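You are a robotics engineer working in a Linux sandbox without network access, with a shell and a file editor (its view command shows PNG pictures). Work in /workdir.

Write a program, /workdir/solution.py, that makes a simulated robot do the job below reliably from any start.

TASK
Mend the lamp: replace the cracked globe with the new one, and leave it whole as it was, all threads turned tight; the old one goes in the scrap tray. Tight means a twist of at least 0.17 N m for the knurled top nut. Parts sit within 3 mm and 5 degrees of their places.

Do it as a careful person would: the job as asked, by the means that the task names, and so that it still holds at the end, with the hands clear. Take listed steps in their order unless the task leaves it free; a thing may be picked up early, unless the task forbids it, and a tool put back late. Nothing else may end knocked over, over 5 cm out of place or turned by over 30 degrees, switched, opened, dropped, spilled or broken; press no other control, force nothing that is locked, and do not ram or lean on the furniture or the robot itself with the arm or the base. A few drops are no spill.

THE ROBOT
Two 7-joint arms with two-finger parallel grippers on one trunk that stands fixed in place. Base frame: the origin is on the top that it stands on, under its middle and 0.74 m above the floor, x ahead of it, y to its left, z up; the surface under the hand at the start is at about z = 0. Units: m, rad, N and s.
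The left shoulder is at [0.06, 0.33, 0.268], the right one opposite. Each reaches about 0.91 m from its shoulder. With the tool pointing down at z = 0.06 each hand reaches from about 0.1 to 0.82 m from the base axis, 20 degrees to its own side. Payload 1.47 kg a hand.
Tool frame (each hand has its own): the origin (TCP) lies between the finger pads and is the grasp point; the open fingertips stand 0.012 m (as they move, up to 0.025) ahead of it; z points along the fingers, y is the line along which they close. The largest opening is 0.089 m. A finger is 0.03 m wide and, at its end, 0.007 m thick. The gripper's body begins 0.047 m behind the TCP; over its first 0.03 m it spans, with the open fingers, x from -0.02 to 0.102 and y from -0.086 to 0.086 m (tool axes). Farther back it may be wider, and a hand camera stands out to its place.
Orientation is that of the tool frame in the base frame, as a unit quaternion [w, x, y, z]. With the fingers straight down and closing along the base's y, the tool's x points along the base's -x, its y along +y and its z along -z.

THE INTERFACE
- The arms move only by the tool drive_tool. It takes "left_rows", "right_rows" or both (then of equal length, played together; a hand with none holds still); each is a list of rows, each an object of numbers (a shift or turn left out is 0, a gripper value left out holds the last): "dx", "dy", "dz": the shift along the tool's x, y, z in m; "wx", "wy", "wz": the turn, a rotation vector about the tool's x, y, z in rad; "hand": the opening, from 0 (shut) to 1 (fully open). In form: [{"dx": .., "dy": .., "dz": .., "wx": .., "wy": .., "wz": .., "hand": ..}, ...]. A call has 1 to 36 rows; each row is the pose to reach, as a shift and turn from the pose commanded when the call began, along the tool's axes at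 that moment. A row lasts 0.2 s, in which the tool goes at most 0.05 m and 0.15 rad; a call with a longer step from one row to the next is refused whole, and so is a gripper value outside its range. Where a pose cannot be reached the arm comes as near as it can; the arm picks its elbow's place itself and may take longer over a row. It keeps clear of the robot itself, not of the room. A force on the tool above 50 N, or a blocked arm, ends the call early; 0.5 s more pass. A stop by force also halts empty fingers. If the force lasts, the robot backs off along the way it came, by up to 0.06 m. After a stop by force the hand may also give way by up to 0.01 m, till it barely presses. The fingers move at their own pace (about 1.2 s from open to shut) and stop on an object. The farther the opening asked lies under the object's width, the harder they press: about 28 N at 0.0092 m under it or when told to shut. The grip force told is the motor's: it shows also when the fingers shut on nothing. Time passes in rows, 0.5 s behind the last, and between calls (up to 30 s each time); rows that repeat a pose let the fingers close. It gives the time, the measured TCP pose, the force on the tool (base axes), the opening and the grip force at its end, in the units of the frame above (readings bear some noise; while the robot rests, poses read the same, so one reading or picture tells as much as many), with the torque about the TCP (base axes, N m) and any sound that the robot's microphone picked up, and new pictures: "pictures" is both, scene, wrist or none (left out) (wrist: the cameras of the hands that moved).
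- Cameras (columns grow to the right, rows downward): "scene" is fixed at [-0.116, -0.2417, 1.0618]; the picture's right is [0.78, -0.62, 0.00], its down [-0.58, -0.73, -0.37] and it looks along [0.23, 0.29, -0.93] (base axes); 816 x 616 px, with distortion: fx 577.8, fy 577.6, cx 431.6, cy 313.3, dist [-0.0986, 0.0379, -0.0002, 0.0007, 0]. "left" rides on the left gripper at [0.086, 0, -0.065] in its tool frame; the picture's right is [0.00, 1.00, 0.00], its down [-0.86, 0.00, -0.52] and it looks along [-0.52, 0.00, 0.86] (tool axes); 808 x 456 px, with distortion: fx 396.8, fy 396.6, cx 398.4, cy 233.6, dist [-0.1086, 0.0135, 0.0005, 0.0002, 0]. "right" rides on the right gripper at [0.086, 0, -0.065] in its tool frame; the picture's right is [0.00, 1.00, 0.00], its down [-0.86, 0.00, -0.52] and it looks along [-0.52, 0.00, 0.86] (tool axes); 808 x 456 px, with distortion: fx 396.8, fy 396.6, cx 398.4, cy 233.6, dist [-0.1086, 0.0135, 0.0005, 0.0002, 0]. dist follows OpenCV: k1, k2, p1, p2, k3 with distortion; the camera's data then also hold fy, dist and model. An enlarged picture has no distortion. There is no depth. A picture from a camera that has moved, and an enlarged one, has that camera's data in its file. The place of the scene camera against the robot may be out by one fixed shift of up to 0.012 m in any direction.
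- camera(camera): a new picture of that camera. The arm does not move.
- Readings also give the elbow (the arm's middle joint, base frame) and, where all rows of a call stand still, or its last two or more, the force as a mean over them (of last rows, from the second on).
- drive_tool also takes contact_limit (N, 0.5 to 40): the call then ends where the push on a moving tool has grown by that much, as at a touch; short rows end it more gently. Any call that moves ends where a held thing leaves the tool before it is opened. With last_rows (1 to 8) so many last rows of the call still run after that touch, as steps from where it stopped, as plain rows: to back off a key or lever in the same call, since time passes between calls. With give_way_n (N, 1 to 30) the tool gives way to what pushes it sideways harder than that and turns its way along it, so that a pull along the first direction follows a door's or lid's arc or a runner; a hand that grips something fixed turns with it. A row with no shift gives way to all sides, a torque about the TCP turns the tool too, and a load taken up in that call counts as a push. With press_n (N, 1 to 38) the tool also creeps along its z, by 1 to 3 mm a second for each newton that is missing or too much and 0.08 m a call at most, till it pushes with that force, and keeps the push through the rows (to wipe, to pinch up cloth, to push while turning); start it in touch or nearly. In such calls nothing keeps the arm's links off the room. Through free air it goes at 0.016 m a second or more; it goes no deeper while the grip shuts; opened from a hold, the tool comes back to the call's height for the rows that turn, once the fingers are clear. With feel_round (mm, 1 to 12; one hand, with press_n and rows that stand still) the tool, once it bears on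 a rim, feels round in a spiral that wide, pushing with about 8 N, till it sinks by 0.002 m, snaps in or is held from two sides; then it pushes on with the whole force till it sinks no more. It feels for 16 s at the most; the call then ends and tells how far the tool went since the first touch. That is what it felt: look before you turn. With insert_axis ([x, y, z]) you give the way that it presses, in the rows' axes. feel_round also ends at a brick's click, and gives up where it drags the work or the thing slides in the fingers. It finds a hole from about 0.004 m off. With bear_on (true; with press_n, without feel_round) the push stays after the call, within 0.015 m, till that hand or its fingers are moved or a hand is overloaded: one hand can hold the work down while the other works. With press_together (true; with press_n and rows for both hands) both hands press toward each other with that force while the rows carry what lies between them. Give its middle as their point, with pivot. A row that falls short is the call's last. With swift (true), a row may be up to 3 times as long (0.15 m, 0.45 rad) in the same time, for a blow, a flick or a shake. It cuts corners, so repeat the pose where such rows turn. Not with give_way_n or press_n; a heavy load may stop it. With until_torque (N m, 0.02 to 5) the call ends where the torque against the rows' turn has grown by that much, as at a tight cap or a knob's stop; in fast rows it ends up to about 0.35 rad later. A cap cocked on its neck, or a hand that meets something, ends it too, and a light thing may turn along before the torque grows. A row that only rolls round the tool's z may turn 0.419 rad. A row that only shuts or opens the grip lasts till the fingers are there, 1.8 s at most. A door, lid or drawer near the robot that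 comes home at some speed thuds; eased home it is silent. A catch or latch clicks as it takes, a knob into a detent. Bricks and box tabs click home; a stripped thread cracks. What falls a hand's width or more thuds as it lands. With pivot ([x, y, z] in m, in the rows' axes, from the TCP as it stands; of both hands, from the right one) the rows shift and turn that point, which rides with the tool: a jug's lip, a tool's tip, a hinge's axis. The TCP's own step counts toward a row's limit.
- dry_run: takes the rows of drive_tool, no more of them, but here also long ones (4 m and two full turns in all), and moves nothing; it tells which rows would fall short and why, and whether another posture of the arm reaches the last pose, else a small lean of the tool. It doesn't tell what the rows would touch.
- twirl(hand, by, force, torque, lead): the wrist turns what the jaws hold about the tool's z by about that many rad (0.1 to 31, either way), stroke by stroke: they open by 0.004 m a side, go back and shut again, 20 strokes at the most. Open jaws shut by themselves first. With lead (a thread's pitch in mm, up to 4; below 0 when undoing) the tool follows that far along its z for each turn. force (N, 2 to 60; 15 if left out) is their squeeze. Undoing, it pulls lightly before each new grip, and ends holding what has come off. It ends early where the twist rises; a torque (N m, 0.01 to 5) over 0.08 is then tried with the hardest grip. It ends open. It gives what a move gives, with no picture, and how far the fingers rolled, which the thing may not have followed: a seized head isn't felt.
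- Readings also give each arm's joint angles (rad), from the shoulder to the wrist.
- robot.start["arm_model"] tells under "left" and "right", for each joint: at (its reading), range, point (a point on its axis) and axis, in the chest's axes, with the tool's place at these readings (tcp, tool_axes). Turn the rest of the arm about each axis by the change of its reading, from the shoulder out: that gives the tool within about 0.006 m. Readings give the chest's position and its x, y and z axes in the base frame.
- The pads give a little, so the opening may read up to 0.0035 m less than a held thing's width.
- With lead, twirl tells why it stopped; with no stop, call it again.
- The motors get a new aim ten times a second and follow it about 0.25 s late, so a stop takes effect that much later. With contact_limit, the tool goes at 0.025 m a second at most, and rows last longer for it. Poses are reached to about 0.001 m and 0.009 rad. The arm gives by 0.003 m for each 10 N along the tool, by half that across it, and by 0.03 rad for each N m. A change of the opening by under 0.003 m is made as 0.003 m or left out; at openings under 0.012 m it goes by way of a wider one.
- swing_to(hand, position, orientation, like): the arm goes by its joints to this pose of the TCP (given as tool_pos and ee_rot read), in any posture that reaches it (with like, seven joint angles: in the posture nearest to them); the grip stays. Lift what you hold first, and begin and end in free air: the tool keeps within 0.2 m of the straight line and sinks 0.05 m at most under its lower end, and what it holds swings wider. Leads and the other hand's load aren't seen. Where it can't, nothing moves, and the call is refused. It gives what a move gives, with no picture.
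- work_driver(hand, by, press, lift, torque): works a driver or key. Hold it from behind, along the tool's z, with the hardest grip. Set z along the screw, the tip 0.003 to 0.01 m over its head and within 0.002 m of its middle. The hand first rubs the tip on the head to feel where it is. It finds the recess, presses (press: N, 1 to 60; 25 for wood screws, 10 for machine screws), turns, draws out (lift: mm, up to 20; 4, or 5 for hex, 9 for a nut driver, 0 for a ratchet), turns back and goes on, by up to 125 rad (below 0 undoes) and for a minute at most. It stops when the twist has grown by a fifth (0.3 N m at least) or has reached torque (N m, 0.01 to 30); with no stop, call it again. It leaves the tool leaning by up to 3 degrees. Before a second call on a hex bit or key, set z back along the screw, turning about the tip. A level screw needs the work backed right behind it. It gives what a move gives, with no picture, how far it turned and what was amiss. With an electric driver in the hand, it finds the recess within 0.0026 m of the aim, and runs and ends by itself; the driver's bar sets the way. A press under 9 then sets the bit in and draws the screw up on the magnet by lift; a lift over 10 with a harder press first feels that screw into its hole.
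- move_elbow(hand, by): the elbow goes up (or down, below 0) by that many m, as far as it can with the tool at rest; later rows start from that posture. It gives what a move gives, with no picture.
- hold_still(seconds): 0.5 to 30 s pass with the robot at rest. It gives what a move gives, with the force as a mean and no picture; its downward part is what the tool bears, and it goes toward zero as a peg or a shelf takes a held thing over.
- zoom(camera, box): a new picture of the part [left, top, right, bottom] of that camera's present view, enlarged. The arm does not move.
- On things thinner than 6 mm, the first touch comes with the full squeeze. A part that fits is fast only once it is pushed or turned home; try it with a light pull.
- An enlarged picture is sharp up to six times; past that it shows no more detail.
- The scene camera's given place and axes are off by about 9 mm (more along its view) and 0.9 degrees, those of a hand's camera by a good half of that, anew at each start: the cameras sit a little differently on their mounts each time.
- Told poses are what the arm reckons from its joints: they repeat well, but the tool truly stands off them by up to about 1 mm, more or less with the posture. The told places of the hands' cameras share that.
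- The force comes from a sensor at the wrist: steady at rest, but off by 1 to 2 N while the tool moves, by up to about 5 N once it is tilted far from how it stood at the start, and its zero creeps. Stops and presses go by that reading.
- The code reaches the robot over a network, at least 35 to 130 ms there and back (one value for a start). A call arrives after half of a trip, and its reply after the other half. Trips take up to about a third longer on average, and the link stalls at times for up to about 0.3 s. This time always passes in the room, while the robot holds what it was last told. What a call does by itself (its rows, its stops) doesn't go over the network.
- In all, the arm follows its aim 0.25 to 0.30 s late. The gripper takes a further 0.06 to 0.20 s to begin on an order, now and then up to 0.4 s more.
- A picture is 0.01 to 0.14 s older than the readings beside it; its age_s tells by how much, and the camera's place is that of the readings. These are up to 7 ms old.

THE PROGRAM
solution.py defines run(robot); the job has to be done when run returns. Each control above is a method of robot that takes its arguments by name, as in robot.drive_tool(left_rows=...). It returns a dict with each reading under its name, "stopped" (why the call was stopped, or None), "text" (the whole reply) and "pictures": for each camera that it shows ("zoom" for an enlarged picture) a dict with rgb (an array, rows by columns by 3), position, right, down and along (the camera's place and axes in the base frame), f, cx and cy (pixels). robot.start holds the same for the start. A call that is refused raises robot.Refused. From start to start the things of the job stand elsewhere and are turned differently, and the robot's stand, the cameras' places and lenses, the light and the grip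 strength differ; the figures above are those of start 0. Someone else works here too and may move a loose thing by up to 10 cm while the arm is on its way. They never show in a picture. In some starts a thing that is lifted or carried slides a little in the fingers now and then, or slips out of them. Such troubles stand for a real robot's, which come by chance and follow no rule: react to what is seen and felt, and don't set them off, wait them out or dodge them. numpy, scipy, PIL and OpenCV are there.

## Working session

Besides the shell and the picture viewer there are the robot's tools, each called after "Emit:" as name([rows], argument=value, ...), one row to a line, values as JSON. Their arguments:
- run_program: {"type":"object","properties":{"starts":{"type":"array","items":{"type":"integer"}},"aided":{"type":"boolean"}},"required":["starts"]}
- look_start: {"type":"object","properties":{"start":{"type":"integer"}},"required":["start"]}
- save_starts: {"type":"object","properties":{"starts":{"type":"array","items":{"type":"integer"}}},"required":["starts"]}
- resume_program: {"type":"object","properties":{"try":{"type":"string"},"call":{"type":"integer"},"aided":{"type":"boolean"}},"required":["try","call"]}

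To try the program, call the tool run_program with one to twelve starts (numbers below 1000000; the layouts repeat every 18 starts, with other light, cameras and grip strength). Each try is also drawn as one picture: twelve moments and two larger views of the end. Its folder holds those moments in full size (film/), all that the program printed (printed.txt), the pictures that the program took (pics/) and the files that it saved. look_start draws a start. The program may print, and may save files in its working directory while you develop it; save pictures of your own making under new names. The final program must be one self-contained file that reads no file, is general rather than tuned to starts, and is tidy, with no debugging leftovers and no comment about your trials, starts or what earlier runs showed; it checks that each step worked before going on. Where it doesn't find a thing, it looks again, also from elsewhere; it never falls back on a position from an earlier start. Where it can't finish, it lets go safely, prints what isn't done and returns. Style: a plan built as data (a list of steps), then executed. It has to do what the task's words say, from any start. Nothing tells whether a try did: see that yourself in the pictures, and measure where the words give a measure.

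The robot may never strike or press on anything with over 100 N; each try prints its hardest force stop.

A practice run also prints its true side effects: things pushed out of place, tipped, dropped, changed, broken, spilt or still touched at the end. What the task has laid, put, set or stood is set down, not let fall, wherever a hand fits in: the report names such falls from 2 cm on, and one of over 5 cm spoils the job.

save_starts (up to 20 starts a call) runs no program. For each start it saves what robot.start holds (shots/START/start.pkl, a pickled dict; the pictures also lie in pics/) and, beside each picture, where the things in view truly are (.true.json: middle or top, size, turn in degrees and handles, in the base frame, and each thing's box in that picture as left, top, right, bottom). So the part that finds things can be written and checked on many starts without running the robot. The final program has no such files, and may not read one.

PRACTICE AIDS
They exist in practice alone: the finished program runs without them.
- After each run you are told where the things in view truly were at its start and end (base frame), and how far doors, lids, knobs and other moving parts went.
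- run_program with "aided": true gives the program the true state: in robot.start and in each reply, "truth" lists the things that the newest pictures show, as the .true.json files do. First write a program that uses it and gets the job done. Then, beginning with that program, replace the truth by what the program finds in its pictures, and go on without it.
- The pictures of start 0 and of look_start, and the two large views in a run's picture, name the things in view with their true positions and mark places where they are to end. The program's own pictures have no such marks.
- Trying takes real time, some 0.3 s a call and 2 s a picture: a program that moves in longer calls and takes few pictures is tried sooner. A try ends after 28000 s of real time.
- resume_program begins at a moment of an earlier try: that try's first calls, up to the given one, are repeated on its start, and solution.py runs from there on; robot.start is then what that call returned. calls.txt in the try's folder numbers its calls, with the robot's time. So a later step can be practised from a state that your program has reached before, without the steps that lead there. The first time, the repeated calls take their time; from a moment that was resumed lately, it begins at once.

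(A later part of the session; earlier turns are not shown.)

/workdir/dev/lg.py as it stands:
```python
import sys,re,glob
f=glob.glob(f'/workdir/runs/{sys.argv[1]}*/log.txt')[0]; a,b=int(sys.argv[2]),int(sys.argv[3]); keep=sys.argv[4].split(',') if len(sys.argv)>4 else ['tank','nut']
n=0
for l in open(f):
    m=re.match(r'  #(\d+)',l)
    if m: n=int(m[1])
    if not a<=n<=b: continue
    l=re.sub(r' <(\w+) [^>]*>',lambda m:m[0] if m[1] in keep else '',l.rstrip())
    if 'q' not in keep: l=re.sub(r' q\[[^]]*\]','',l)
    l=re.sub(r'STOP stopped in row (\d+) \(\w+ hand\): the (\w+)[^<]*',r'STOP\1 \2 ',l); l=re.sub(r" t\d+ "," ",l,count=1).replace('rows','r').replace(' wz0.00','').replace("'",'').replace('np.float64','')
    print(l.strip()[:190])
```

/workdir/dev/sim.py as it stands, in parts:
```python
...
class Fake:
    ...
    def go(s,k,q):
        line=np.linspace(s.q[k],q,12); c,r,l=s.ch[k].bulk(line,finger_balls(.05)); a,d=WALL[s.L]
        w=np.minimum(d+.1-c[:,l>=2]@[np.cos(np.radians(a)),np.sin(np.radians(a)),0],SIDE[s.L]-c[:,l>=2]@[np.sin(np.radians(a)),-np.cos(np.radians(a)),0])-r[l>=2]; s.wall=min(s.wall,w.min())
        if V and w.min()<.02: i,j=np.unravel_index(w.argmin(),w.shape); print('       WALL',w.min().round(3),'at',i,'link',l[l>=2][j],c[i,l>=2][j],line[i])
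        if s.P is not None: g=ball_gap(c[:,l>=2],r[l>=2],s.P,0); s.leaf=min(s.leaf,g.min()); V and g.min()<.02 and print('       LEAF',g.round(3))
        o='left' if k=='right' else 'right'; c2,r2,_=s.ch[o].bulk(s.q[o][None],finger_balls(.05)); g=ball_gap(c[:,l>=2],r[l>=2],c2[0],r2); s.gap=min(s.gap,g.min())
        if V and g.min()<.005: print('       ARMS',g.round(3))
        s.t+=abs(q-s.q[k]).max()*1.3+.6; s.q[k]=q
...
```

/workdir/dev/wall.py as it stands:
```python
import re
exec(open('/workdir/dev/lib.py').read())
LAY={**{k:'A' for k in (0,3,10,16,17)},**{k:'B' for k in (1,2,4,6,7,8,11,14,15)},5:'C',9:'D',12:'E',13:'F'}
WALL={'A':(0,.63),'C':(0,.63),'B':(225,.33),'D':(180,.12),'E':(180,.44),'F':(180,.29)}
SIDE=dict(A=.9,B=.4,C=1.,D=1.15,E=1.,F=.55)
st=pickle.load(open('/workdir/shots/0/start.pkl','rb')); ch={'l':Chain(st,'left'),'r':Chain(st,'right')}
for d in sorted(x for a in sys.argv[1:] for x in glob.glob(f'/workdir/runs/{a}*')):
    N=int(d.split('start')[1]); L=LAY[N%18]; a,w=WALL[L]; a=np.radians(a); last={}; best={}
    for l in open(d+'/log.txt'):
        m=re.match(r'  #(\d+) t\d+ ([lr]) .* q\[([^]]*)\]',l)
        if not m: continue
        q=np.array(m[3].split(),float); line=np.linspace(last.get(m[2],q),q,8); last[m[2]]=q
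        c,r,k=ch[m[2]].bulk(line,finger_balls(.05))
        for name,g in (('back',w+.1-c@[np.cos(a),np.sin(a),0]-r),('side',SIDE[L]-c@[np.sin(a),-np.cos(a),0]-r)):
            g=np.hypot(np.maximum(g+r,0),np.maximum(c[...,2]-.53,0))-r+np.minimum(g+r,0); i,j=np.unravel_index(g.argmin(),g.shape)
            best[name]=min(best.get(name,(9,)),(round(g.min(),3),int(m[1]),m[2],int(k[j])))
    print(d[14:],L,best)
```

```bash
cd /workdir && export OMP_NUM_THREADS=1; sed -i 's/if V and g.min()<.005: print/if V and g.min()<.02: print/' dev/sim.py; (timeout 570 python3 dev/sim.py 57 -v > dev/o1.txt 2>&1 &  timeout 570 python3 dev/sim.py 66 -v > dev/o2.txt 2>&1; wait); head -32 dev/o1.txt; grep -B6 -A2 ARMS dev/o2.txt | head -60
```

```text
--- 57 A
   travel left 3.122672607099597 None
     swing left [ 0.13 -0.05  0.34] [ 0.93 -0.34  0.38  2.04  0.12  1.42 -0.46]
   travel left 0.27832067106083513 None
     swing left [ 0.13 -0.05  0.34] [ 0.93 -0.34  0.38  2.04  0.12  1.42 -0.46]
   travel left 20.717933450776464 top nut
     swing right [ 0.41 -0.27  0.55] [ 0.79 -0.17 -0.48  1.23 -0.09  2.06 -2.06]
     swing right [ 0.29 -0.22  0.55] [ 0.53 -0.44 -0.04  1.48 -0.02  2.11 -2.16]
     swing right [ 0.33 -0.39  0.55] [-0.2  -0.37 -0.    1.42  0.    2.09 -2.3 ]
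     swing left [ 0.08 -0.02  0.4 ] [ 0.96 -0.45  0.4   1.94  0.17  1.62  1.3 ]
     swing left [0.42 0.02 0.4 ] [ 0.91  0.02 -0.19  1.53  0.    1.6   1.87]
     swing left [ 0.33 -0.19  0.34] [ 1.65  0.6  -0.94  1.11  0.47  1.64  0.98]
   travel left 2.426202277312346 None
     swing left [ 0.13 -0.05  0.34] [ 1.46 -0.31 -0.06  2.04 -0.02  1.42  1.6 ]
   travel left 22.80385021042768 cowl
     swing right [ 0.33 -0.31  0.55] [-0.52 -0.42  0.34  1.43  0.16  2.11 -2.14]
     swing right [ 0.04 -0.49  0.69] [-1.46 -0.42 -0.19  0.87  0.11  2.34 -2.44]
     swing right [-0.3  -0.55  0.55] [-2.6   0.14 -0.    0.88  0.    2.12 -2.3 ]
     swing left [ 0.15 -0.24  0.34] [ 1.23  0.39  0.25  1.23 -0.09  1.54  1.54]
       ARMS [0.04 0.04 0.04 0.04 0.04 0.03 0.03 0.02 0.02 0.02 0.02 0.03]
       ARMS [0.02 0.02 0.01 0.01 0.01 0.01 0.01 0.03 0.03 0.04 0.04 0.04]
   travel left 1.6635083021837587 None
     swing left [ 0.13 -0.05  0.34] [ 1.22 -0.32  0.14  2.04  0.04  1.42  2.  ]
   travel left 2.4742371840141795 shade
     swing left [ 0.01 -0.16  0.34] [ 1.17  0.08  0.53  1.64 -0.04  1.43  1.44]
   travel left 1.9850008384158233 None
     swing left [ 0.13 -0.05  0.34] [ 1.48 -0.31 -0.08  2.04 -0.02  1.42  2.  ]
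   travel left 48.859100953987436 cracked globe
     swing left [0.14 0.15 0.34] [ 0.95 -1.    0.1   2.45  0.09  1.69  2.39]
   travel left 2.570998020471901 None
     swing left [ 0.23 -0.16  0.34] [ 1.1   0.14  0.16  1.55 -0.02  1.45  1.17]
   travel left 1.7494266043743454 new globe
     swing left [0.07 0.15 0.34] [ 2.22 -1.13 -0.31  2.45 -0.29  1.79 -0.15]
   travel left 24.736229219494763 top nut
     swing right [ 0.32 -0.1   0.55] [-0.   -0.21  0.55  1.24  0.12  2.07 -1.61]
     swing right [ 0.07 -0.07  0.55] [ 2.04 -0.44 -0.27  1.45 -0.13  2.11 -1.82]
     swing right [-0.03 -0.18  0.57] [ 1.71 -0.67  0.    1.58  0.3   2.2  -2.04]
     swing right [-0.1 -0.1  0.4] [ 2.2  -0.63 -0.    2.1  -0.    1.67 -2.15]
       ARMS [0.18 0.15 0.13 0.11 0.09 0.06 0.04 0.02 0.01 0.03 0.03 0.01]
     swing left [ 0.18 -0.25  0.34] [ 1.23  0.48  0.2   1.08 -0.09  1.59 -2.04]
       ARMS [0.01 0.01 0.02 0.02 0.03 0.03 0.03 0.03 0.03 0.03 0.03 0.03]
   travel left 31.368783290342417 None
     swing left [0.24 0.12 0.49] [ 0.86 -0.57 -0.01  1.8   0.03  1.85 -1.07]
--
   travel left 1.6360111424247121 cracked globe
     swing left [ 0.15 -0.08  0.34] [ 1.22 -0.2   0.11  1.93  0.02  1.41  0.77]
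   travel right 36.71912415550146 None
     swing left [0.32 0.22 0.55] [ 0.4  -0.37 -0.    1.42  0.    2.09  0.77]
     swing right [ 0.03 -0.06  0.66] [ 1.91 -0.41 -0.24  1.16  0.12  2.04 -2.03]
     swing right [0.19 0.18 0.34] [ 1.43  0.18 -0.12  1.51  0.02  1.46 -1.58]
       ARMS [0.04 0.05 0.05 0.04 0.04 0.03 0.02 0.02 0.02 0.03 0.04 0.05]
       ARMS [0.06 0.06 0.04 0.03 0.02 0.02 0.02 0.02 0.03 0.04 0.05 0.05]
   travel right 15.915961772063909 new globe
     swing left [0.34 0.38 0.55] [ 0.3  -0.37 -0.29  1.4  -0.12  2.09  0.92]
--
     swing right [ 0.04 -0.05  0.55] [ 1.7  -0.35 -0.04  1.41 -0.02  2.08 -0.73]
     swing right [ 0.05 -0.09  0.57] [ 2.14 -0.42 -0.31  1.33 -0.1   2.21 -0.81]
     swing right [-0.18 -0.19  0.55] [ 2.6  -0.37  0.    1.42 -0.    2.09 -0.81]
     swing left [0.27 0.17 0.55] [ 2.9  -1.   -0.4   1.3  -0.8   2.67  1.32]
     swing left [0.34 0.19 0.55] [ 1.46 -0.35 -0.64  1.31 -0.24  2.1   1.3 ]
     swing left [-0.01 -0.18  0.34] [ 1.55  0.13  0.17  1.57 -0.02  1.45  1.15]
       ARMS [0.07 0.07 0.06 0.04 0.03 0.01 0.01 0.01 0.02 0.02 0.02 0.03]
       ARMS [0.03 0.02 0.01 0.01 0.01 0.01 0.01 0.02 0.03 0.06 0.07 0.07]
   travel left 34.88825269830279 shade
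     swing left [0.07 0.15 0.29] [ 2.26 -1.22 -0.38  2.61 -0.36  1.72  1.6 ]
--
     swing left [0.07 0.15 0.34] [ 1.28 -1.04  0.11  2.46  0.1   1.71 -2.  ]
   travel left 23.08641337923148 None
     swing right [ 0.16 -0.24  0.64] [ 0.08 -0.52  0.07  1.11  0.29  2.48 -0.86]
     swing right [ 0.18 -0.32  0.65] [-2.06 -0.65  0.13  0.84  0.54  2.82 -0.91]
     swing right [-0.3  -0.55  0.55] [-2.6   0.14  0.    0.88 -0.    2.12 -0.81]
     swing left [ 0.18 -0.26  0.34] [ 1.23  0.48  0.2   1.08 -0.09  1.59 -2.04]
       ARMS [0.03 0.03 0.02 0.02 0.02 0.02 0.02 0.02 0.03 0.03 0.04 0.04]
   travel left 35.75232611959688 top nut
     swing left [0.07 0.15 0.34] [ 1.31 -1.04  0.1   2.47  0.08  1.71  0.16]
```

Emit:
run_program(starts=[1018,1049,1047,1021,1031,1007], aided=true)

```text
start 1018: the program ran to its end; ended at 216 s after 155 calls; force stops 0; side effects: none; picture: runs/043_start1018/film.png
truly, at the start (base frame, m): new globe middle [0.122, -0.193, 0.04], turned 177.0 degrees; lamp shade middle [0.13, -0.05, 0.179], turned -90.0 degrees; vent cowl middle [0.13, -0.05, 0.207], turned -90.0 degrees; knurled top nut middle [0.13, -0.05, 0.224], turned -90.0 degrees; cracked globe middle [0.13, -0.05, 0.134], turned -90.0 degrees; scrap tray top [0.182, 0.153, 0.004], turned -117.0 degrees; lamp leaflet middle [0.423, 0.227, 0.133], turned -84.0 degrees; lamp tank middle [0.13, -0.05, 0.112], turned -90.0 degrees
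truly, at the end (base frame, m): new globe middle [0.123, -0.193, 0.04], turned 176.0 degrees; lamp shade middle [0.129, -0.049, 0.179], turned -89.0 degrees; vent cowl middle [0.129, -0.049, 0.207], turned -89.0 degrees; knurled top nut middle [0.077, -0.257, 0.01], turned 10.0 degrees; cracked globe middle [0.129, -0.049, 0.134], turned -89.0 degrees; scrap tray top [0.182, 0.153, 0.004], turned -117.0 degrees; lamp tank middle [0.129, -0.05, 0.112], turned -89.0 degrees; scrap tray middle [0.182, 0.153, 0.02], turned -117.0 degrees
find the lamp, the scrap tray and the new globe: the left camera is set
unscrew the top nut and set it aside: the top nut is not in the fingers
unscrew the top nut and set it aside: the place is out of reach
unscrew the top nut and set it aside: the place is out of reach
unscrew the top nut and set it aside: the place is out of reach
unscrew the top nut and set it aside: the place is out of reach
unscrew the top nut and set it aside: the place is out of reach
unscrew the top nut and set it aside: the place is out of reach
unscrew the top nut and set it aside: the place is out of reach
unscrew the top nut and set it aside: the place is out of reach
unscrew the top nut and set it aside: the place is out of reach
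Not done: unscrew the top nut and set it aside; set the cowl aside; set the shade aside; put the cracked globe in the scrap tray; fit the new globe; put the shade back; put the cowl back; start the top nut on its thread; run the top nut down; turn the top nut tight; take the hands clear and look the lamp over
real 491 cpu 29 sim 215.1 pics 15 MB 362

start 1049: the program ran to its end; ended at 721 s after 441 calls; force stops 0; side effects: none; picture: runs/043_start1049/film.png
truly, at the start (base frame, m): new globe middle [-0.003, -0.195, 0.04], turned -37.0 degrees; lamp shade middle [0.13, -0.15, 0.179], turned -90.0 degrees; vent cowl middle [0.13, -0.15, 0.207], turned -90.0 degrees; knurled top nut middle [0.13, -0.15, 0.224], turned -90.0 degrees; scrap tray top [0.242, 0.165, 0.004], turned -79.0 degrees; lamp leaflet middle [0.511, -0.009, 0.133], turned -89.0 degrees; lamp tank middle [0.13, -0.15, 0.112], turned -90.0 degrees
truly, at the end (base frame, m): lamp shade middle [0.13, -0.149, 0.178], turned -58.0 degrees; vent cowl middle [0.129, -0.149, 0.207], turned -96.0 degrees; knurled top nut middle [0.13, -0.148, 0.223], turned 20.0 degrees; cracked globe middle [0.246, 0.165, 0.044], turned -90.0 degrees; scrap tray top [0.242, 0.165, 0.004], turned -79.0 degrees; lamp tank middle [0.13, -0.148, 0.112], turned -91.0 degrees
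find the lamp, the scrap tray and the new globe: the left arm fell short
find the lamp, the scrap tray and the new globe: the right arm took another posture than planned
find the lamp, the scrap tray and the new globe: the left camera is set
put the shade back: the shade stands elsewhere
The lamp is mended.
real 1382 cpu 100 sim 721.3 pics 43 MB 377

start 1047: the program ran to its end; ended at 325 s after 176 calls; force stops 0; side effects: none; picture: runs/043_start1047/film.png
truly, at the start (base frame, m): new globe middle [0.225, -0.158, 0.04], turned 179.0 degrees; lamp shade middle [0.13, -0.05, 0.179], turned -90.0 degrees; vent cowl middle [0.13, -0.05, 0.207], turned -90.0 degrees; knurled top nut middle [0.13, -0.05, 0.224], turned -90.0 degrees; cracked globe middle [0.13, -0.05, 0.134], turned -90.0 degrees; lamp leaflet middle [0.394, 0.146, 0.133], turned -89.0 degrees
truly, at the end (base frame, m): new globe middle [0.225, -0.158, 0.04], turned 179.0 degrees; lamp shade middle [0.131, -0.05, 0.179], turned -88.0 degrees; vent cowl middle [0.185, 0.02, 0.007], turned -54.0 degrees; knurled top nut middle [0.306, -0.211, 0.01], turned -84.0 degrees; cracked globe middle [0.131, -0.05, 0.134], turned -88.0 degrees; scrap tray top [0.138, 0.143, 0.004], turned -70.0 degrees; lamp leaflet middle [0.395, 0.146, 0.133], turned -88.0 degrees; lamp tank middle [0.131, -0.05, 0.112], turned -88.0 degrees; scrap tray middle [0.138, 0.143, 0.02], turned -70.0 degrees
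find the lamp, the scrap tray and the new globe: the lamp stands elsewhere
find the lamp, the scrap tray and the new globe: the left camera is set
set the cowl aside: the left arm fell short
set the cowl aside: the cowl is not in the fingers
set the cowl aside: the cowl stands elsewhere
set the cowl aside: the place is out of reach
set the cowl aside: the place is out of reach
set the cowl aside: the place is out of reach
set the cowl aside: the place is out of reach
set the cowl aside: the place is out of reach
set the cowl aside: the place is out of reach
set the cowl aside: the place is out of reach
Not done: set the cowl aside; set the shade aside; put the cracked globe in the scrap tray; fit the new globe; put the shade back; put the cowl back; start the top nut on its thread; run the top nut down; turn the top nut tight; take the hands clear and look the lamp over
real 723 cpu 96 sim 324.5 pics 17 MB 348

start 1021: the program ran to its end; ended at 778 s after 476 calls; force stops 0; side effects: none; picture: runs/043_start1021/film.png
truly, at the start (base frame, m): new globe middle [0.203, -0.129, 0.04], turned 165.0 degrees; lamp shade middle [0.22, -0.3, 0.179], turned 90.0 degrees; vent cowl middle [0.22, -0.3, 0.207], turned 90.0 degrees; knurled top nut middle [0.22, -0.3, 0.224], turned 90.0 degrees; cracked globe middle [0.22, -0.3, 0.134], turned 90.0 degrees; scrap tray top [0.195, -0.609, 0.004], turned 100.0 degrees
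truly, at the end (base frame, m): new globe middle [0.221, -0.302, 0.134], turned 92.0 degrees; lamp shade middle [0.221, -0.302, 0.178], turned 165.0 degrees; vent cowl middle [0.22, -0.302, 0.207], turned -155.0 degrees; knurled top nut middle [0.22, -0.302, 0.223], turned 14.0 degrees; cracked globe middle [0.19, -0.609, 0.044], turned -51.0 degrees; scrap tray top [0.195, -0.609, 0.004], turned 100.0 degrees; lamp tank middle [0.22, -0.302, 0.112], turned 86.0 degrees; scrap tray middle [0.195, -0.609, 0.02], turned 100.0 degrees
find the lamp, the scrap tray and the new globe: the left arm fell short
find the lamp, the scrap tray and the new globe: the left camera is set
put the cracked globe in the scrap tray: the right camera is set
fit the new globe: the new globe stands elsewhere
The lamp is mended.
real 1584 cpu 106 sim 778.1 pics 48 MB 421

start 1031: the program ran to its end; ended at 730 s after 441 calls; force stops 0; side effects: none; picture: runs/043_start1031/film.png
truly, at the start (base frame, m): new globe middle [-0.003, -0.195, 0.04], turned -37.0 degrees; lamp shade middle [0.13, -0.15, 0.179], turned -90.0 degrees; vent cowl middle [0.13, -0.15, 0.207], turned -90.0 degrees; knurled top nut middle [0.13, -0.15, 0.224], turned -90.0 degrees; cracked globe middle [0.13, -0.15, 0.134], turned -90.0 degrees; scrap tray top [0.242, 0.165, 0.004], turned -79.0 degrees; lamp leaflet middle [0.511, -0.009, 0.133], turned -89.0 degrees
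truly, at the end (base frame, m): new globe middle [0.129, -0.149, 0.134], turned -39.0 degrees; lamp shade middle [0.13, -0.149, 0.178], turned -156.0 degrees; vent cowl middle [0.129, -0.15, 0.207], turned -127.0 degrees; knurled top nut middle [0.129, -0.149, 0.223], turned -46.0 degrees; cracked globe middle [0.241, 0.161, 0.044], turned -22.0 degrees; scrap tray top [0.242, 0.165, 0.004], turned -79.0 degrees; lamp tank middle [0.129, -0.149, 0.112], turned -90.0 degrees
find the lamp, the scrap tray and the new globe: the left camera is set
loosen the top nut: the right arm refused a move: it found no way there; nothing moved
put the cracked globe in the scrap tray: the right arm took another posture than planned
The lamp is mended.
real 1514 cpu 95 sim 730.2 pics 40 MB 380

start 1007: the program ran to its end; ended at 761 s after 453 calls; force stops 0; side effects: none; picture: runs/043_start1007/film.png
truly, at the start (base frame, m): new globe middle [0.205, -0.212, 0.04], turned 126.0 degrees; lamp shade middle [0.13, -0.05, 0.179], turned -90.0 degrees; vent cowl middle [0.13, -0.05, 0.207], turned -90.0 degrees; knurled top nut middle [0.13, -0.05, 0.224], turned -90.0 degrees; cracked globe middle [0.13, -0.05, 0.134], turned -90.0 degrees; scrap tray top [0.244, 0.215, 0.004], turned -79.0 degrees; lamp leaflet middle [0.446, 0.115, 0.133], turned -93.0 degrees; lamp tank middle [0.13, -0.05, 0.112], turned -90.0 degrees
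truly, at the end (base frame, m): new globe middle [0.129, -0.05, 0.134], turned 126.0 degrees; lamp shade middle [0.129, -0.05, 0.178], turned 43.0 degrees; vent cowl middle [0.129, -0.05, 0.207], turned -149.0 degrees; knurled top nut middle [0.129, -0.049, 0.223], turned -150.0 degrees; cracked globe middle [0.246, 0.216, 0.044], turned -83.0 degrees; scrap tray top [0.244, 0.215, 0.004], turned -79.0 degrees; lamp tank middle [0.129, -0.049, 0.112], turned -90.0 degrees; lamp leaflet middle [0.446, 0.115, 0.133], turned -93.0 degrees; scrap tray middle [0.244, 0.215, 0.02], turned -79.0 degrees
find the lamp, the scrap tray and the new globe: the left camera is set
set the cowl aside: the cowl is not in the fingers
put the cracked globe in the scrap tray: the cracked globe is not in the fingers
put the cowl back: the cowl is not in the fingers
The lamp is mended.
real 1484 cpu 117 sim 760.9 pics 49 MB 387
```

```bash
cd /workdir; python3 dev/lg.py 043_start1018 140 156 nut,new,tank,q | cut -c1-230; echo; python3 dev/lg.py 043_start1047 145 176 cowl,tank,leaf,tray,q | cut -c1-230; python3 dev/wall.py 043 | sed 's/np.float64//g'
```

```text
#140 l r1  p[129.4 -49.7 247.4] e[0.0 -0.3 2.0] r[2 -2 14] w34.7/0 F[-0.4 0.2 -0.3] T0.00 q[0.61 -0.39 0.69 2.28 0.26 1.19 1.00]
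#141 l r4 wz1.58  p[129.9 -49.2 247.5] e[0.5 0.2 0.1] r[-2 -7 3] w34.7/0 F[-0.3 -0.2 -0.2] T0.00 q[0.88 -0.33 0.46 2.29 0.15 1.16 -0.50]
#142 l r1 wz-0.02  p[129.4 -50.3 247.6] e[0.0 -0.9 0.2] r[4 1 2] w34.7/0 F[0.0 -0.2 -0.2] T0.01 q[0.87 -0.33 0.47 2.28 0.16 1.17 -0.48]
#143 l r1  p[129.1 -49.9 247.7] e[-0.3 -0.5 0.3] r[3 -0 3] w24.5/28 F[2.3 -0.1 0.1] T0.00 q[0.87 -0.33 0.47 2.28 0.16 1.17 -0.48]
#144 l r4 wz-1.57  p[129.7 -49.7 247.8] e[0.3 -0.3 2.1] r[-2 2 6] w24.5/28 F[1.6 2.3 4.8] T-0.02 q[0.61 -0.39 0.69 2.28 0.27 1.18 1.00]
#145 l r1  p[129.7 -49.7 247.7] e[0.3 -0.3 2.0] r[-2 2 8] w34.7/0 F[0.2 0.3 0.0] T0.01 q[0.61 -0.39 0.69 2.28 0.27 1.18 1.00]
#146 l r4 wz1.57  p[129.3 -49.7 247.0] e[-0.1 -0.3 -0.7] r[0 3 4] w34.7/0 F[0.1 0.7 0.0] T-0.01 q[0.87 -0.33 0.46 2.28 0.16 1.16 -0.48]
#147 l r1  p[129.6 -49.8 247.7] e[0.2 -0.4 0.0] r[-0 0 -1] w24.5/28 F[1.5 -0.1 0.0] T0.00 q[0.87 -0.33 0.46 2.28 0.16 1.16 -0.48]
#148 l r4 wz-1.57  p[129.5 -49.8 247.8] e[0.1 -0.4 -0.6] r[0 2 2] w24.5/28 F[0.2 0.4 0.0] T-0.01 q[0.61 -0.39 0.69 2.28 0.26 1.19 0.99] <nut [129 -50 230] y-44 t0>
#149 l r10 {contact: (7.0)} p[129.2 -49.5 259.6] e[-0.2 -0.1 -0.2] r[0 2 2] w24.5/29 F[-0.3 0.4 -0.7] T0.00 q[0.61 -0.40 0.68 2.25 0.26 1.22 0.99] <nut [129 -50 242] y-44 t0>
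#150 l r3  p[129.9 -49.5 339.8] e[0.5 -0.1 -0.2] r[-2 2 2] w0.0/18 F[0.0 0.3 0.2] T0.00 q[0.60 -0.41 0.63 2.03 0.24 1.45 1.00] STOP3 held <new [124 -193 41] y177 t2> <nut [81 -252 31] y4 t16
unscrew the top nut and set it aside: the top nut is not in the fingers
recover
#151 l r1  p[129.9 -49.5 339.5] e[0.0 0.0 -0.3] r[0 0 0] w44.9/0 F[0.0 0.4 0.0] T0.00 q[0.60 -0.41 0.63 2.03 0.24 1.45 1.00] <new [123 -193 40] y176 t0> <nut [77 -257 10] y10 t180>
#152 camera {camera: left}
fit lamp v[11] foot[128.9 -48.5 -0.0] d[-0.5 0.9 -0.0] tilt[-0 -0] found 0.77
fit nut v[11] foot[128.9 -48.5 214.0] d[0.0 -0.0 -0.0] tilt[0 -0] found 0.00
#153 camera {camera: scene}
#154 camera {camera: left}
#155 camera {camera: right}
hunt top nut
search nut v[12, 13, 14] 0.75: 0.60[405 141] 0.43[69 -261] 0.15[345 297]
take left cost 1076.3 top nut
travel left cost 1076.3
unscrew the top nut and set it aside: the place is out of reach
recover
take left cost 1076.3 top nut
travel left cost 1076.3
unscrew the top nut and set it aside: the place is out of reach
recover
take left cost 1076.3 top nut
travel left cost 1076.3
unscrew the top nut and set it aside: the place is out of reach
recover
take left cost 1076.3 top nut
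travel left cost 1076.3
unscrew the top nut and set it aside: the place is out of reach
recover
take left cost 1076.3 top nut
travel left cost 1076.3
unscrew the top nut and set it aside: the place is out of reach
recover
take left cost 1076.3 top nut
travel left cost 1076.3
unscrew the top nut and set it aside: the place is out of reach
recover
take left cost 1076.3 top nut
travel left cost 1076.3
unscrew the top nut and set it aside: the place is out of reach
recover
take left cost 1076.3 top nut
travel left cost 1076.3
unscrew the top nut and set it aside: the place is out of reach
recover
take left cost 1076.3 top nut
travel left cost 1076.3
unscrew the top nut and set it aside: the place is out of reach
recover
Not done: unscrew the top nut and set it aside; set the cowl aside; set the shade aside; put the cracked globe in the scrap tray; fit the new globe; put the shade back; put the cowl back; st
real 491 cpu 29 sim 215.1 pics 15 MB 362

#145 l r4 wz1.57  p[130.8 -49.4 246.9] e[0.3 -0.3 -0.8] r[-1 2 3] w34.8/0 F[0.1 0.2 0.5] T0.01 q[0.87 -0.33 0.46 2.29 0.16 1.16 -0.48]
#146 l r1  p[130.8 -49.3 246.7] e[0.3 -0.2 -1.0] r[-1 2 5] w24.9/28 F[0.4 0.3 0.5] T-0.01 q[0.87 -0.33 0.47 2.29 0.16 1.16 -0.48]
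#147 l r4 wz-1.57  p[129.9 -49.4 247.4] e[-0.6 -0.3 -1.0] r[-2 2 8] w24.9/28 F[0.2 0.0 0.3] T0.00 q[0.61 -0.39 0.69 2.28 0.27 1.18 1.00]
#148 l r10 {contact: (7.15)} p[130.7 -49.5 259.1] e[0.2 -0.4 -0.3] r[0 2 6] w24.9/28 F[0.3 0.2 -0.3] T-0.01 q[0.61 -0.40 0.68 2.25 0.26 1.22 1.00]
#149 l r3  p[130.4 -48.9 339.1] e[-0.1 0.2 -0.9] r[0 4 6] w24.9/28 F[0.4 0.1 -0.3] T0.00 q[0.59 -0.41 0.64 2.04 0.24 1.45 1.00]
set_aside
travel left cost 17.4
#150 r swing  p[317.4 -439.0 400.1] e[-0.5 0.2 0.1] r[3 -2 -3] w88.7/0 F[0.1 0.2 0.1] T0.01 q[-0.37 -0.63 -0.02 2.10 -0.01 1.67 -2.29]
#151 l swing  p[305.7 -210.3 339.7] e[0.7 -0.3 -0.3] r[0 0 2] w24.9/28 F[-0.1 0.1 0.0] T-0.01 q[1.05 0.45 0.14 1.12 -0.06 1.57 0.37]
#152 camera {camera: left}
fit nut v[12] foot[306.0 -209.9 312.5] d[-0.1 -0.5 -0.6] tilt[0 0] found 0.74
fit nut v[12] foot[306.7 -210.3 313.3] d[0.7 -0.7 -1.4] tilt[-2 2] found 0.81
#153 l r6  p[304.6 -210.5 117.9] e[-0.1 -0.1 0.7] r[-3 -1 2] w24.9/28 F[-0.3 -0.1 0.0] T0.00 q[1.03 0.52 0.14 1.66 -0.09 0.96 0.39]
#154 l r17 wz-0.00 {contact: 5} p[305.0 -210.2 32.4] e[0.3 0.2 0.2] r[0 0 2] w24.9/28 F[0.3 0.2 0.0] T0.01 q[1.03 0.66 0.13 1.70 -0.11 0.78 0.41]
#155 l r8 wz-0.00 {contact: 3.5} p[305.2 -210.6 27.1] e[0.5 -0.2 9.9] r[-2 1 2] w24.9/28 F[0.4 -0.2 0.3] T0.00 q[1.03 0.67 0.13 1.70 -0.12 0.78 0.41] STOP5 force
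#156 l r1  p[305.2 -210.6 27.0] e[0.5 -0.2 -0.1] r[-2 1 -0] w44.8/0 F[0.2 0.2 0.5] T0.01 q[1.03 0.67 0.13 1.70 -0.12 0.78 0.41]
#157 l r8  p[304.0 -210.3 339.5] e[-0.7 0.1 -0.5] r[-2 1 -0] w44.8/0 F[0.4 -0.2 -0.3] T0.00 q[1.02 0.45 0.18 1.13 -0.08 1.57 0.38]
==== step 3 set the cowl aside at call 157
take left cost 1.9 cowl
travel left cost 1.9
#158 l swing  p[130.4 -49.4 339.8] e[-0.1 -0.3 -0.2] r[-0 0 3] w44.8/0 F[0.3 0.3 0.7] T0.00 q[1.26 -0.32 0.11 2.04 0.04 1.42 1.19]
#159 camera {camera: left}
fit lamp v[13] foot[130.7 -49.3 -0.0] d[0.2 -0.2 -0.0] tilt[0 -0] found 0.86
#160 l r3  p[130.6 -49.7 254.1] e[-0.1 -0.4 0.1] r[4 2 3] w73.9/0 F[0.0 0.0 0.5] T0.01 q[1.24 -0.30 0.13 2.27 0.04 1.18 1.19]
#161 camera {camera: left}
fit lamp v[14] foot[131.0 -50.0 -0.0] d[0.2 -0.7 -0.0] tilt[0 -0] found 0.91
fit cowl v[14] foot[131.1 -50.0 200.0] d[0.1 0.0 0.0] tilt[0 -0] found 0.93
#162 l r7 wz-0.00 {contact: 5} p[130.6 -49.7 224.2] e[-0.5 0.3 0.2] r[4 2 3] w73.9/0 F[0.1 0.0 0.4] T0.01 q[1.23 -0.27 0.14 2.33 0.04 1.08 1.19]
#163 l r1  p[131.0 -50.1 224.4] e[-0.1 -0.1 0.4] r[4 2 3] w52.8/27 F[0.1 0.1 2.9] T0.01 q[1.23 -0.27 0.14 2.33 0.04 1.09 1.19]
#164 l r11 wz-0.00 {contact: (8.45)} p[131.1 -49.9 253.6] e[0.0 0.1 -0.3] r[2 2 3] w52.8/27 F[0.1 0.0 -0.1] T0.01 q[1.23 -0.30 0.14 2.27 0.05 1.17 1.18] <cowl [131 -50 236] y-88 t0>
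#165 l r3 wz-0.00  p[131.4 -49.6 339.5] e[0.3 0.4 -0.5] r[4 2 3] w52.8/27 F[0.3 0.2 -0.3] T0.01 q[1.25 -0.31 0.11 2.04 0.04 1.42 1.19] <cowl [132 -50 322] y-88 t0>
set_aside
travel left cost 25.8
#166 r swing  p[81.9 -187.3 523.5] e[-0.6 -0.0 -0.1] r[0 2 4] w88.7/0 F[0.2 0.1 -0.1] T0.00 q[1.94 -0.82 -0.13 1.75 -0.15 2.19 -2.73]
#167 r swing  p[43.8 -232.3 550.1] e[0.4 -0.1 0.1] r[1 -3 4] w88.7/0 F[0.6 -0.1 0.2] T0.02 q[2.88 -0.89 -0.18 1.61 -0.21 2.41 -2.93]
#168 r swing  p[-146.7 -140.4 399.6] e[-0.2 0.7 -0.4] r[-1 -4 5] w88.7/0 F[0.1 0.3 0.0] T0.01 q[2.40 -0.62 0.00 2.10 -0.00 1.67 -2.29]
#169 l swing  p[125.1 -180.2 340.4] e[0.1 -0.2 0.4] r[-3 3 -0] w51.7/25 F[0.1 -0.2 0.2] T0.00 q[1.03 0.14 0.45 1.57 -0.06 1.45 -0.95] <cowl [125 -180 323] y147 t0>
#170 camera {camera: left}
fit cowl v[15] foot[125.3 -180.3 315.8] d[-0.2 -0.2 0.6] tilt[3 3] found 0.85
fit cowl v[15] foot[125.5 -180.1 315.5] d[-0.5 -0.2 0.9] tilt[5 5] found 0.88
#171 l r6  p[124.8 -179.8 214.6] e[0.1 0.2 100.0] r[-3 1 2] w51.7/25 F[0.2 0.1 -0.1] T0.00 q[1.02 0.17 0.45 1.89 -0.08 1.09 -0.93] <cowl [125 -180 197] y147 t0> left hand out of reach, appro
set the cowl aside: the left arm fell short
recover
#172 l r4  p[125.3 -180.1 338.9] e[0.5 -0.3 -1.1] r[1 3 -0] w51.7/25 F[0.1 0.1 0.1] T0.01 q[1.01 0.14 0.47 1.57 -0.06 1.45 -0.94] <cowl [125 -180 321] y147 t0>
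set_aside
travel left cost 17.0
#173 l swing  p[267.8 -4.2 400.8] e[0.1 -1.6 0.8] r[-15 -2 -5] w18.4/2 F[0.5 -0.2 0.3] T-0.01 q[0.90 -0.27 0.09 1.83 0.03 1.57 -1.12] STOP stopped (left hand): the held thing left the tool; 
set the cowl aside: the cowl is not in the fingers
recover
#174 l r1  p[267.4 -3.9 400.1] e[-0.4 0.3 -0.7] r[1 3 -0] w73.5/0 F[0.4 0.0 0.3] T0.00 q[0.90 -0.27 0.09 1.83 0.03 1.57 -1.12]
take left cost 68.7 cowl
travel left cost 68.7
#175 l swing  p[267.2 -3.8 339.4] e[-0.2 0.1 -0.6] r[1 2 1] w73.5/0 F[0.4 -0.1 0.3] T0.00 q[0.17 -0.39 0.68 2.01 0.25 1.45 -2.87] like[0.12 -0.41 0.72 2.01 0.27 1.46 -2.90]
#176 camera {camera: left}
fit cowl v[16] foot[269.9 -2.7 0.0] d[2.5 1.2 0.0] tilt[0 0] found 0.13
search cowl v[16] 0.15: 0.63[188 19] 0.44[359 16]
fit cowl v[16] foot[185.2 20.5 -0.0] d[-2.7 1.9 -0.0] tilt[-0 -0] found 0.88
fit cowl v[16] foot[361.6 15.3 0.0] d[2.7 -0.3 0.0] tilt[-0 -0] found 0.49
set the cowl aside: the cowl stands elsewhere
recover
take left cost 1040.1 cowl
travel left cost 1040.1
set the cowl aside: the place is out of reach
recover
take left cost 1040.1 cowl
travel left cost 1040.1
set the cowl aside: the place is out of reach
recover
take left cost 1040.1 cowl
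travel left cost 1040.1
set the cowl aside: the place is out of reach
recover
take left cost 1040.1 cowl
travel left cost 1040.1
set the cowl aside: the place is out of reach
recover
take left cost 1040.1 cowl
travel left cost 1040.1
set the cowl aside: the place is out of reach
recover
take left cost 1040.1 cowl
travel left cost 1040.1
set the cowl aside: the place is out of reach
recover
take left cost 1040.1 cowl
travel left cost 1040.1
set the cowl aside: the place is out of reach
recover
Not done: set the cowl aside; set the shade aside; put the cracked globe in the scrap tray; fit the new globe; put the shade back; put the cowl back; start the top nut on its thread; run the
real 723 cpu 96 sim 324.5 pics 17 MB 348
043_start1007 A {'back': ((0.331), 263, 'l', 7), 'side': ((0.107), 192, 'r', 7)}
043_start1018 A {'back': ((0.338), 1, 'l', 7), 'side': ((0.742), 51, 'l', 7)}
043_start1021 F {'back': ((0.137), 210, 'r', 3), 'side': ((0.096), 199, 'l', 4)}
043_start1031 C {'back': ((0.285), 242, 'r', 7), 'side': ((0.23), 224, 'r', 7)}
043_start1047 A {'back': ((0.329), 157, 'l', 7), 'side': ((0.344), 166, 'r', 4)}
043_start1049 C {'back': ((0.295), 10, 'l', 7), 'side': ((0.477), 7, 'r', 4)}
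```

View /workdir/runs/043_start1018/film.png

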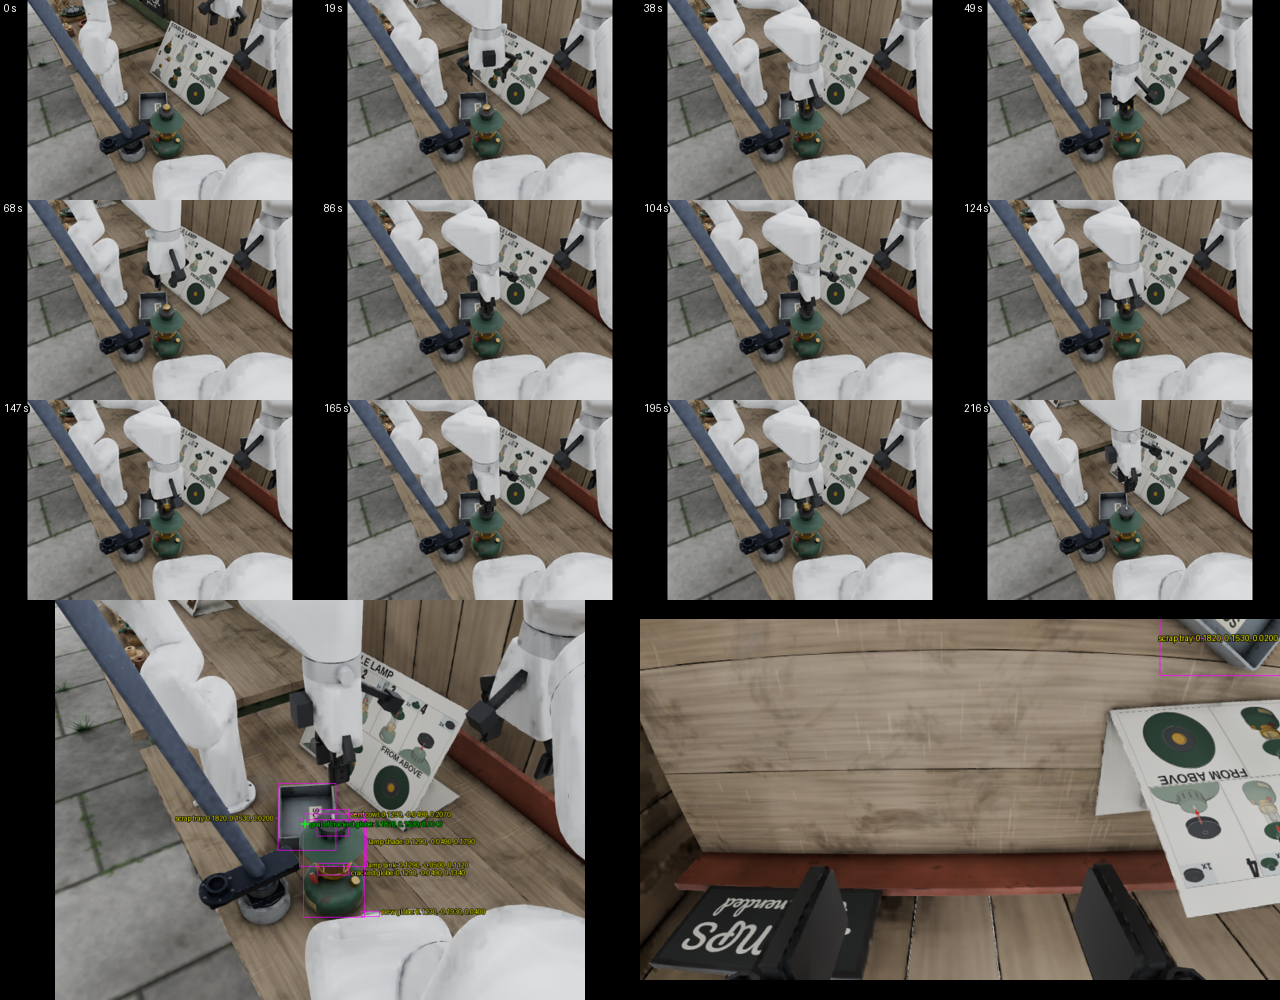

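```bash
cd /workdir && cat dev/slides.py; python3 dev/slides.py 043; python3 dev/slides.py 039; python3 dev/slides.py 038; grep -n -B7 -A9 "not in the fingers" runs/043_start1007/log.txt | sed 's/ q\[[^]]*\]//' | cut -c1-250
```

```text
import sys,re,glob,numpy as np
nom={'old':48,'new':48,'shade':31.2,'cowl':17,'nut':18.4}
for f in sorted(glob.glob(f'/workdir/runs/{sys.argv[1]}*/log.txt')):
    out=[]; seen={}
    for l in open(f):
        m=re.match(r'  #(\d+) t\d+ (\w) .*? p\[(\S+) (\S+) (\S+)\].* w(\S+)/(\d+)',l)
        if not m or int(m[7])<15: continue
        p=np.array(m.groups()[2:5],float)
        for n,x,y,z,t in re.findall(r'<(old|new|shade|cowl|nut) \[(\S+) (\S+) (\S+)\] y\S+ t(\d+)',l):
            d=np.linalg.norm(p-np.array([x,y,z],float))
            if abs(d-nom[n])<25 and abs(float(m[6])-{'old':57.5,'new':57.5,'shade':43.5,'cowl':53,'nut':24}[n])<3: seen.setdefault(n,[]).append((d-nom[n],m[1],np.linalg.norm(p[:2]-np.array([x,y],float)) if t=='0' else 0))
    print(f.split('/')[-2],' | '.join(f"{n} {min(v)[0]:.1f}..{max(v)[0]:.1f}(#{max(v)[1]}) xy{max(x[2] for x in v):.1f}" for n,v in seen.items()))
043_start1007 nut -1.0..0.8(#432) xy1.3 | cowl -0.6..0.6(#275) xy1.0 | shade -0.7..1.0(#254) xy1.2 | old -0.8..0.2(#221) xy0.6 | new 0.1..1.0(#237) xy1.0
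043_start1018 nut -0.8..0.0(#114) xy0.6
043_start1021 nut -0.4..1.3(#161) xy1.7 | cowl -0.8..0.2(#282) xy1.4 | shade -0.2..1.1(#195) xy1.6 | old -0.9..0.1(#214) xy1.6 | new -0.3..0.8(#243) xy2.1
043_start1031 nut -0.7..3.7(#277) xy1.0 | cowl -0.5..0.4(#175) xy0.9 | shade -0.2..0.6(#190) xy0.9 | old 0.4..0.8(#208) xy1.0 | new -0.7..0.0(#226) xy0.8
043_start1047 nut -1.3..-0.5(#153) xy1.4 | cowl 0.4..0.9(#172) xy0.7
043_start1049 nut -0.9..2.6(#163) xy1.1 | cowl 0.1..0.9(#178) xy0.9 | shade -0.8..0.8(#191) xy1.2 | old 0.3..0.9(#206) xy1.1 | new -0.3..1.0(#223) xy1.2
039_start58 nut -1.3..0.6(#290) xy1.2 | cowl -0.7..0.0(#246) xy1.1 | shade -0.8..0.6(#228) xy1.0 | old -0.8..0.2(#195) xy0.9 | new -0.7..0.2(#212) xy0.8
039_start60 nut -1.2..0.8(#271) xy1.8 | cowl -0.5..0.7(#163) xy1.0 | shade -0.5..0.7(#236) xy1.3 | old 0.2..1.0(#197) xy1.5 | new -0.3..1.1(#209) xy0.5
039_start61 nut -1.1..0.6(#151) xy1.7 | cowl -0.6..0.4(#162) xy1.4 | shade -0.7..0.5(#178) xy1.6 | old -0.5..-0.1(#198) xy0.8 | new -0.5..0.2(#213) xy1.2
039_start62 nut -0.8..0.7(#151) xy1.7 | cowl -0.8..0.7(#241) xy1.2 | shade -0.8..0.2(#225) xy1.2 | old -0.3..0.5(#192) xy0.5 | new -0.3..0.5(#211) xy0.4
039_start64 nut -0.8..1.1(#451) xy1.6 | cowl -0.7..0.6(#326) xy1.0 | shade -0.1..0.7(#238) xy0.9 | old -0.3..0.3(#250) xy1.4 | new -0.3..0.3(#296) xy1.2
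039_start65 nut -0.8..0.9(#324) xy2.3 | cowl 0.0..1.4(#246) xy1.6 | shade -0.5..7.3(#187) xy1.4 | old -0.1..0.7(#198) xy1.1 | new 0.1..0.8(#215) xy1.1
038_start56 nut -1.7..0.8(#311) xy2.6 | cowl -0.5..1.5(#248) xy1.7 | shade -0.7..0.1(#232) xy1.4 | old -0.5..0.7(#201) xy1.8 | new 0.5..1.3(#214) xy2.3
038_start57 nut -1.4..0.4(#399) xy1.1 | cowl -0.2..0.8(#248) xy1.3 | shade 0.0..2.3(#234) xy1.3 | old -0.4..0.9(#200) xy1.0 | new -0.2..0.3(#215) xy0.6
038_start59 nut -0.5..0.8(#261) xy1.5 | cowl -0.6..0.9(#245) xy1.2 | shade -0.9..0.5(#234) xy0.9 | old -0.3..0.3(#196) xy0.9 | new -0.2..0.6(#216) xy1.1
038_start63 nut -0.8..0.5(#149) xy2.2 | cowl -0.1..0.7(#166) xy1.5 | shade -0.4..0.9(#189) xy1.5 | old -0.6..0.5(#201) xy2.0 | new -0.2..0.6(#229) xy2.4
038_start66 nut -1.0..6.1(#162) xy1.8 | cowl -0.8..1.1(#268) xy1.3 | shade -0.6..6.2(#192) xy1.3 | old -0.2..0.4(#204) xy1.1 | new -0.3..0.6(#233) xy1.1
038_start67 nut -1.2..1.1(#315) xy2.8 | cowl -0.3..3.0(#273) xy3.3 | shade -0.2..0.8(#249) xy1.0 | old -1.3..-0.4(#210) xy1.4 | new -0.4..0.3(#228) xy1.9
195-  #158 t263 l rows3 wz0.00  p[130.5 -49.5 253.6] e[0.2 0.7 -0.4] r[-2 -1 1] w73.7/0 F[-0.1 0.0 -0.2] T-0.01
196-  #159 camera {'camera': 'left'}
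197-    fit lamp v[13] foot[130.3 -50.0 0.0] d[-0.0 0.2 0.0] tilt[0 0] found 0.85
198-    fit cowl v[13] foot[130.3 -50.0 200.0] d[0.0 -0.0 0.0] tilt[-0 -0] found 0.86
199-  #160 t265 l rows7 wz-0.00 {'contact': 5} p[130.4 -50.2 224.4] e[0.1 -0.2 0.4] r[-2 -1 1] w73.7/0 F[-0.1 0.1 -0.1] T0.00
200-  #161 t267 l rows1 wz0.00  p[130.3 -50.3 224.4] e[-0.0 -0.3 0.4] r[-1 2 1] w53.6/27 F[0.0 -0.1 0.1] T0.00
201-  #162 t269 l rows11 wz0.00 {'contact': np.float64(7.05)} p[130.4 -50.0 237.9] e[0.1 0.0 -16.0] r[-4 -1 1] w36.0/2 F[0.1 0.4 -0.4] T-0.02 STOP stopped in row 6 (left hand): the held thing left the tool; the commanded pose is now the measured one
202:set the cowl aside: the cowl is not in the fingers
203- recover
204-  #163 t270 l rows1 wz0.00  p[130.5 -50.0 237.7] e[0.1 0.0 -0.2] r[0 0 0] w74.5/0 F[-0.1 0.1 -0.3] T0.00
205-  #164 t272 l rows3 wz0.00  p[130.8 -49.7 339.9] e[0.4 0.3 -0.1] r[-1 2 -0] w74.5/0 F[-0.1 0.1 -0.6] T-0.01
206-  #165 camera {'camera': 'left'}
207-    fit lamp v[14] foot[129.3 -50.2 0.0] d[-1.0 -0.2 0.0] tilt[-0 -0] found 0.58
208-    fit cowl v[14] foot[129.2 -50.3 200.5] d[-0.1 -0.1 0.5] tilt[-2 -1] found 0.77
209- take left cost 0.2 cowl
210- travel left cost 0.2
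211-  #166 t274 l swing  p[129.3 -50.3 340.0] e[-0.0 -0.1 0.0] r[-4 -1 -2] w74.5/0 F[0.4 0.2 -0.3] T0.01 like[1.30 -0.31 0.08 2.04 0.02 1.42 -0.40]
--
269-  #203 camera {'camera': 'left'}
270-    fit lamp v[22] foot[129.4 -50.1 0.0] d[-0.5 0.1 0.0] tilt[-0 -0] found 0.74
271-    fit old v[22] foot[129.2 -50.2 94.0] d[-0.2 -0.1 0.0] tilt[0 -0] found 0.66
272-  #204 t365 l rows7 wz0.00 {'contact': 5} p[129.3 -50.4 181.8] e[0.1 -0.2 -0.2] r[1 2 2] w88.7/0 F[0.0 0.1 -0.2] T-0.01
273-  #205 t367 l rows1 wz0.00  p[129.2 -50.4 181.8] e[-0.0 -0.2 -0.2] r[-1 2 2] w58.0/26 F[0.0 0.3 0.1] T-0.02
274-  #206 t370 l rows10 wz0.00 {'contact': np.float64(7.05)} p[129.0 -50.3 195.4] e[-0.2 -0.1 -0.4] r[1 2 2] w58.0/27 F[0.2 -0.3 -0.8] T-0.01 <old [129 -50 148] y-90 t0>
275-  #207 t371 l rows4 wz0.00  p[129.1 -50.6 338.5] e[-0.1 -0.4 -1.5] r[2 1 2] w33.9/2 F[-0.1 0.3 -0.6] T-0.01 STOP stopped in row 4 (left hand): the held thing left the tool; the commanded pose is now the measured one <old [130 -50 134] y-93 t0>
276:put the cracked globe in the scrap tray: the cracked globe is not in the fingers
277- recover
278-  #208 t373 l rows1 wz0.00  p[129.3 -50.8 338.3] e[0.2 -0.2 -0.2] r[-2 -1 0] w88.7/0 F[0.0 0.0 -0.3] T-0.01
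279-  #209 camera {'camera': 'left'}
280-    fit lamp v[23] foot[130.0 -50.2 0.0] d[0.6 -0.1 0.0] tilt[-0 0] found 0.74
281-    fit old v[23] foot[129.8 -50.0 94.2] d[-0.3 0.4 0.2] tilt[-3 5] found 0.83
282- take left cost 0.6 cracked globe
283- travel left cost 0.6
284-  #210 t378 l swing  p[129.7 -50.4 339.2] e[-0.3 -0.2 -0.8] r[-0 -0 -1] w88.7/0 F[0.0 0.1 -0.3] T0.00
285-  #211 camera {'camera': 'left'}
--
367-    fit cowl v[35] foot[289.9 -150.1 0.0] d[0.4 0.2 0.0] tilt[0 -0] found 0.90
368-  #260 t475 l rows8 wz-0.00  p[290.1 -149.2 54.2] e[0.2 0.9 0.2] r[-2 0 3] w73.7/0 F[0.1 0.0 -0.3] T-0.01
369-  #261 camera {'camera': 'left'}
370-    fit cowl v[36] foot[289.3 -150.1 0.0] d[-0.7 -0.0 0.0] tilt[0 -0] found 0.97
371-  #262 t477 l rows7 wz-0.00 {'contact': 5} p[289.2 -149.9 23.8] e[-0.1 0.2 -0.2] r[-2 0 1] w73.7/0 F[0.1 0.2 -0.2] T-0.03
372-  #263 t479 l rows1 wz0.00  p[289.3 -149.9 24.1] e[0.0 0.2 0.1] r[-4 0 1] w53.9/28 F[0.1 0.3 0.1] T-0.03
373-  #264 t481 l rows8 wz-0.00  p[289.3 -149.4 201.1] e[0.0 0.7 -138.9] r[-2 -2 5] w10.4/1 F[0.1 0.3 -0.4] T0.00 STOP stopped in row 5 (left hand): the held thing left the tool; the commanded pose is now the measured one <cowl [288 -163 7] y-94 t0>
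374:put the cowl back: the cowl is not in the fingers
375- recover
376-  #265 t483 l rows1 wz0.00  p[289.2 -149.3 201.0] e[-0.1 0.1 -0.1] r[0 0 0] w74.5/0 F[-0.1 0.3 -0.3] T-0.02
377-  #266 t484 l rows4 wz0.00  p[289.9 -149.1 340.3] e[0.6 0.3 0.3] r[-2 0 -0] w74.5/0 F[0.1 0.0 -0.2] T-0.03
378- take left cost 1.9 cowl
379- travel left cost 1.9
380-  #267 t488 l swing  p[289.9 -149.1 339.7] e[0.0 -0.0 -0.3] r[-2 -2 4] w74.5/0 F[-0.1 0.0 -0.3] T-0.02 like[1.65 0.22 -0.61 1.49 0.13 1.47 0.97]
381-  #268 camera {'camera': 'left'}
382-    fit cowl v[37] foot[287.8 -163.4 -0.0] d[-2.1 -14.3 -0.0] tilt[0 -0] found 0.86
383-  #269 camera {'camera': 'left'}
```

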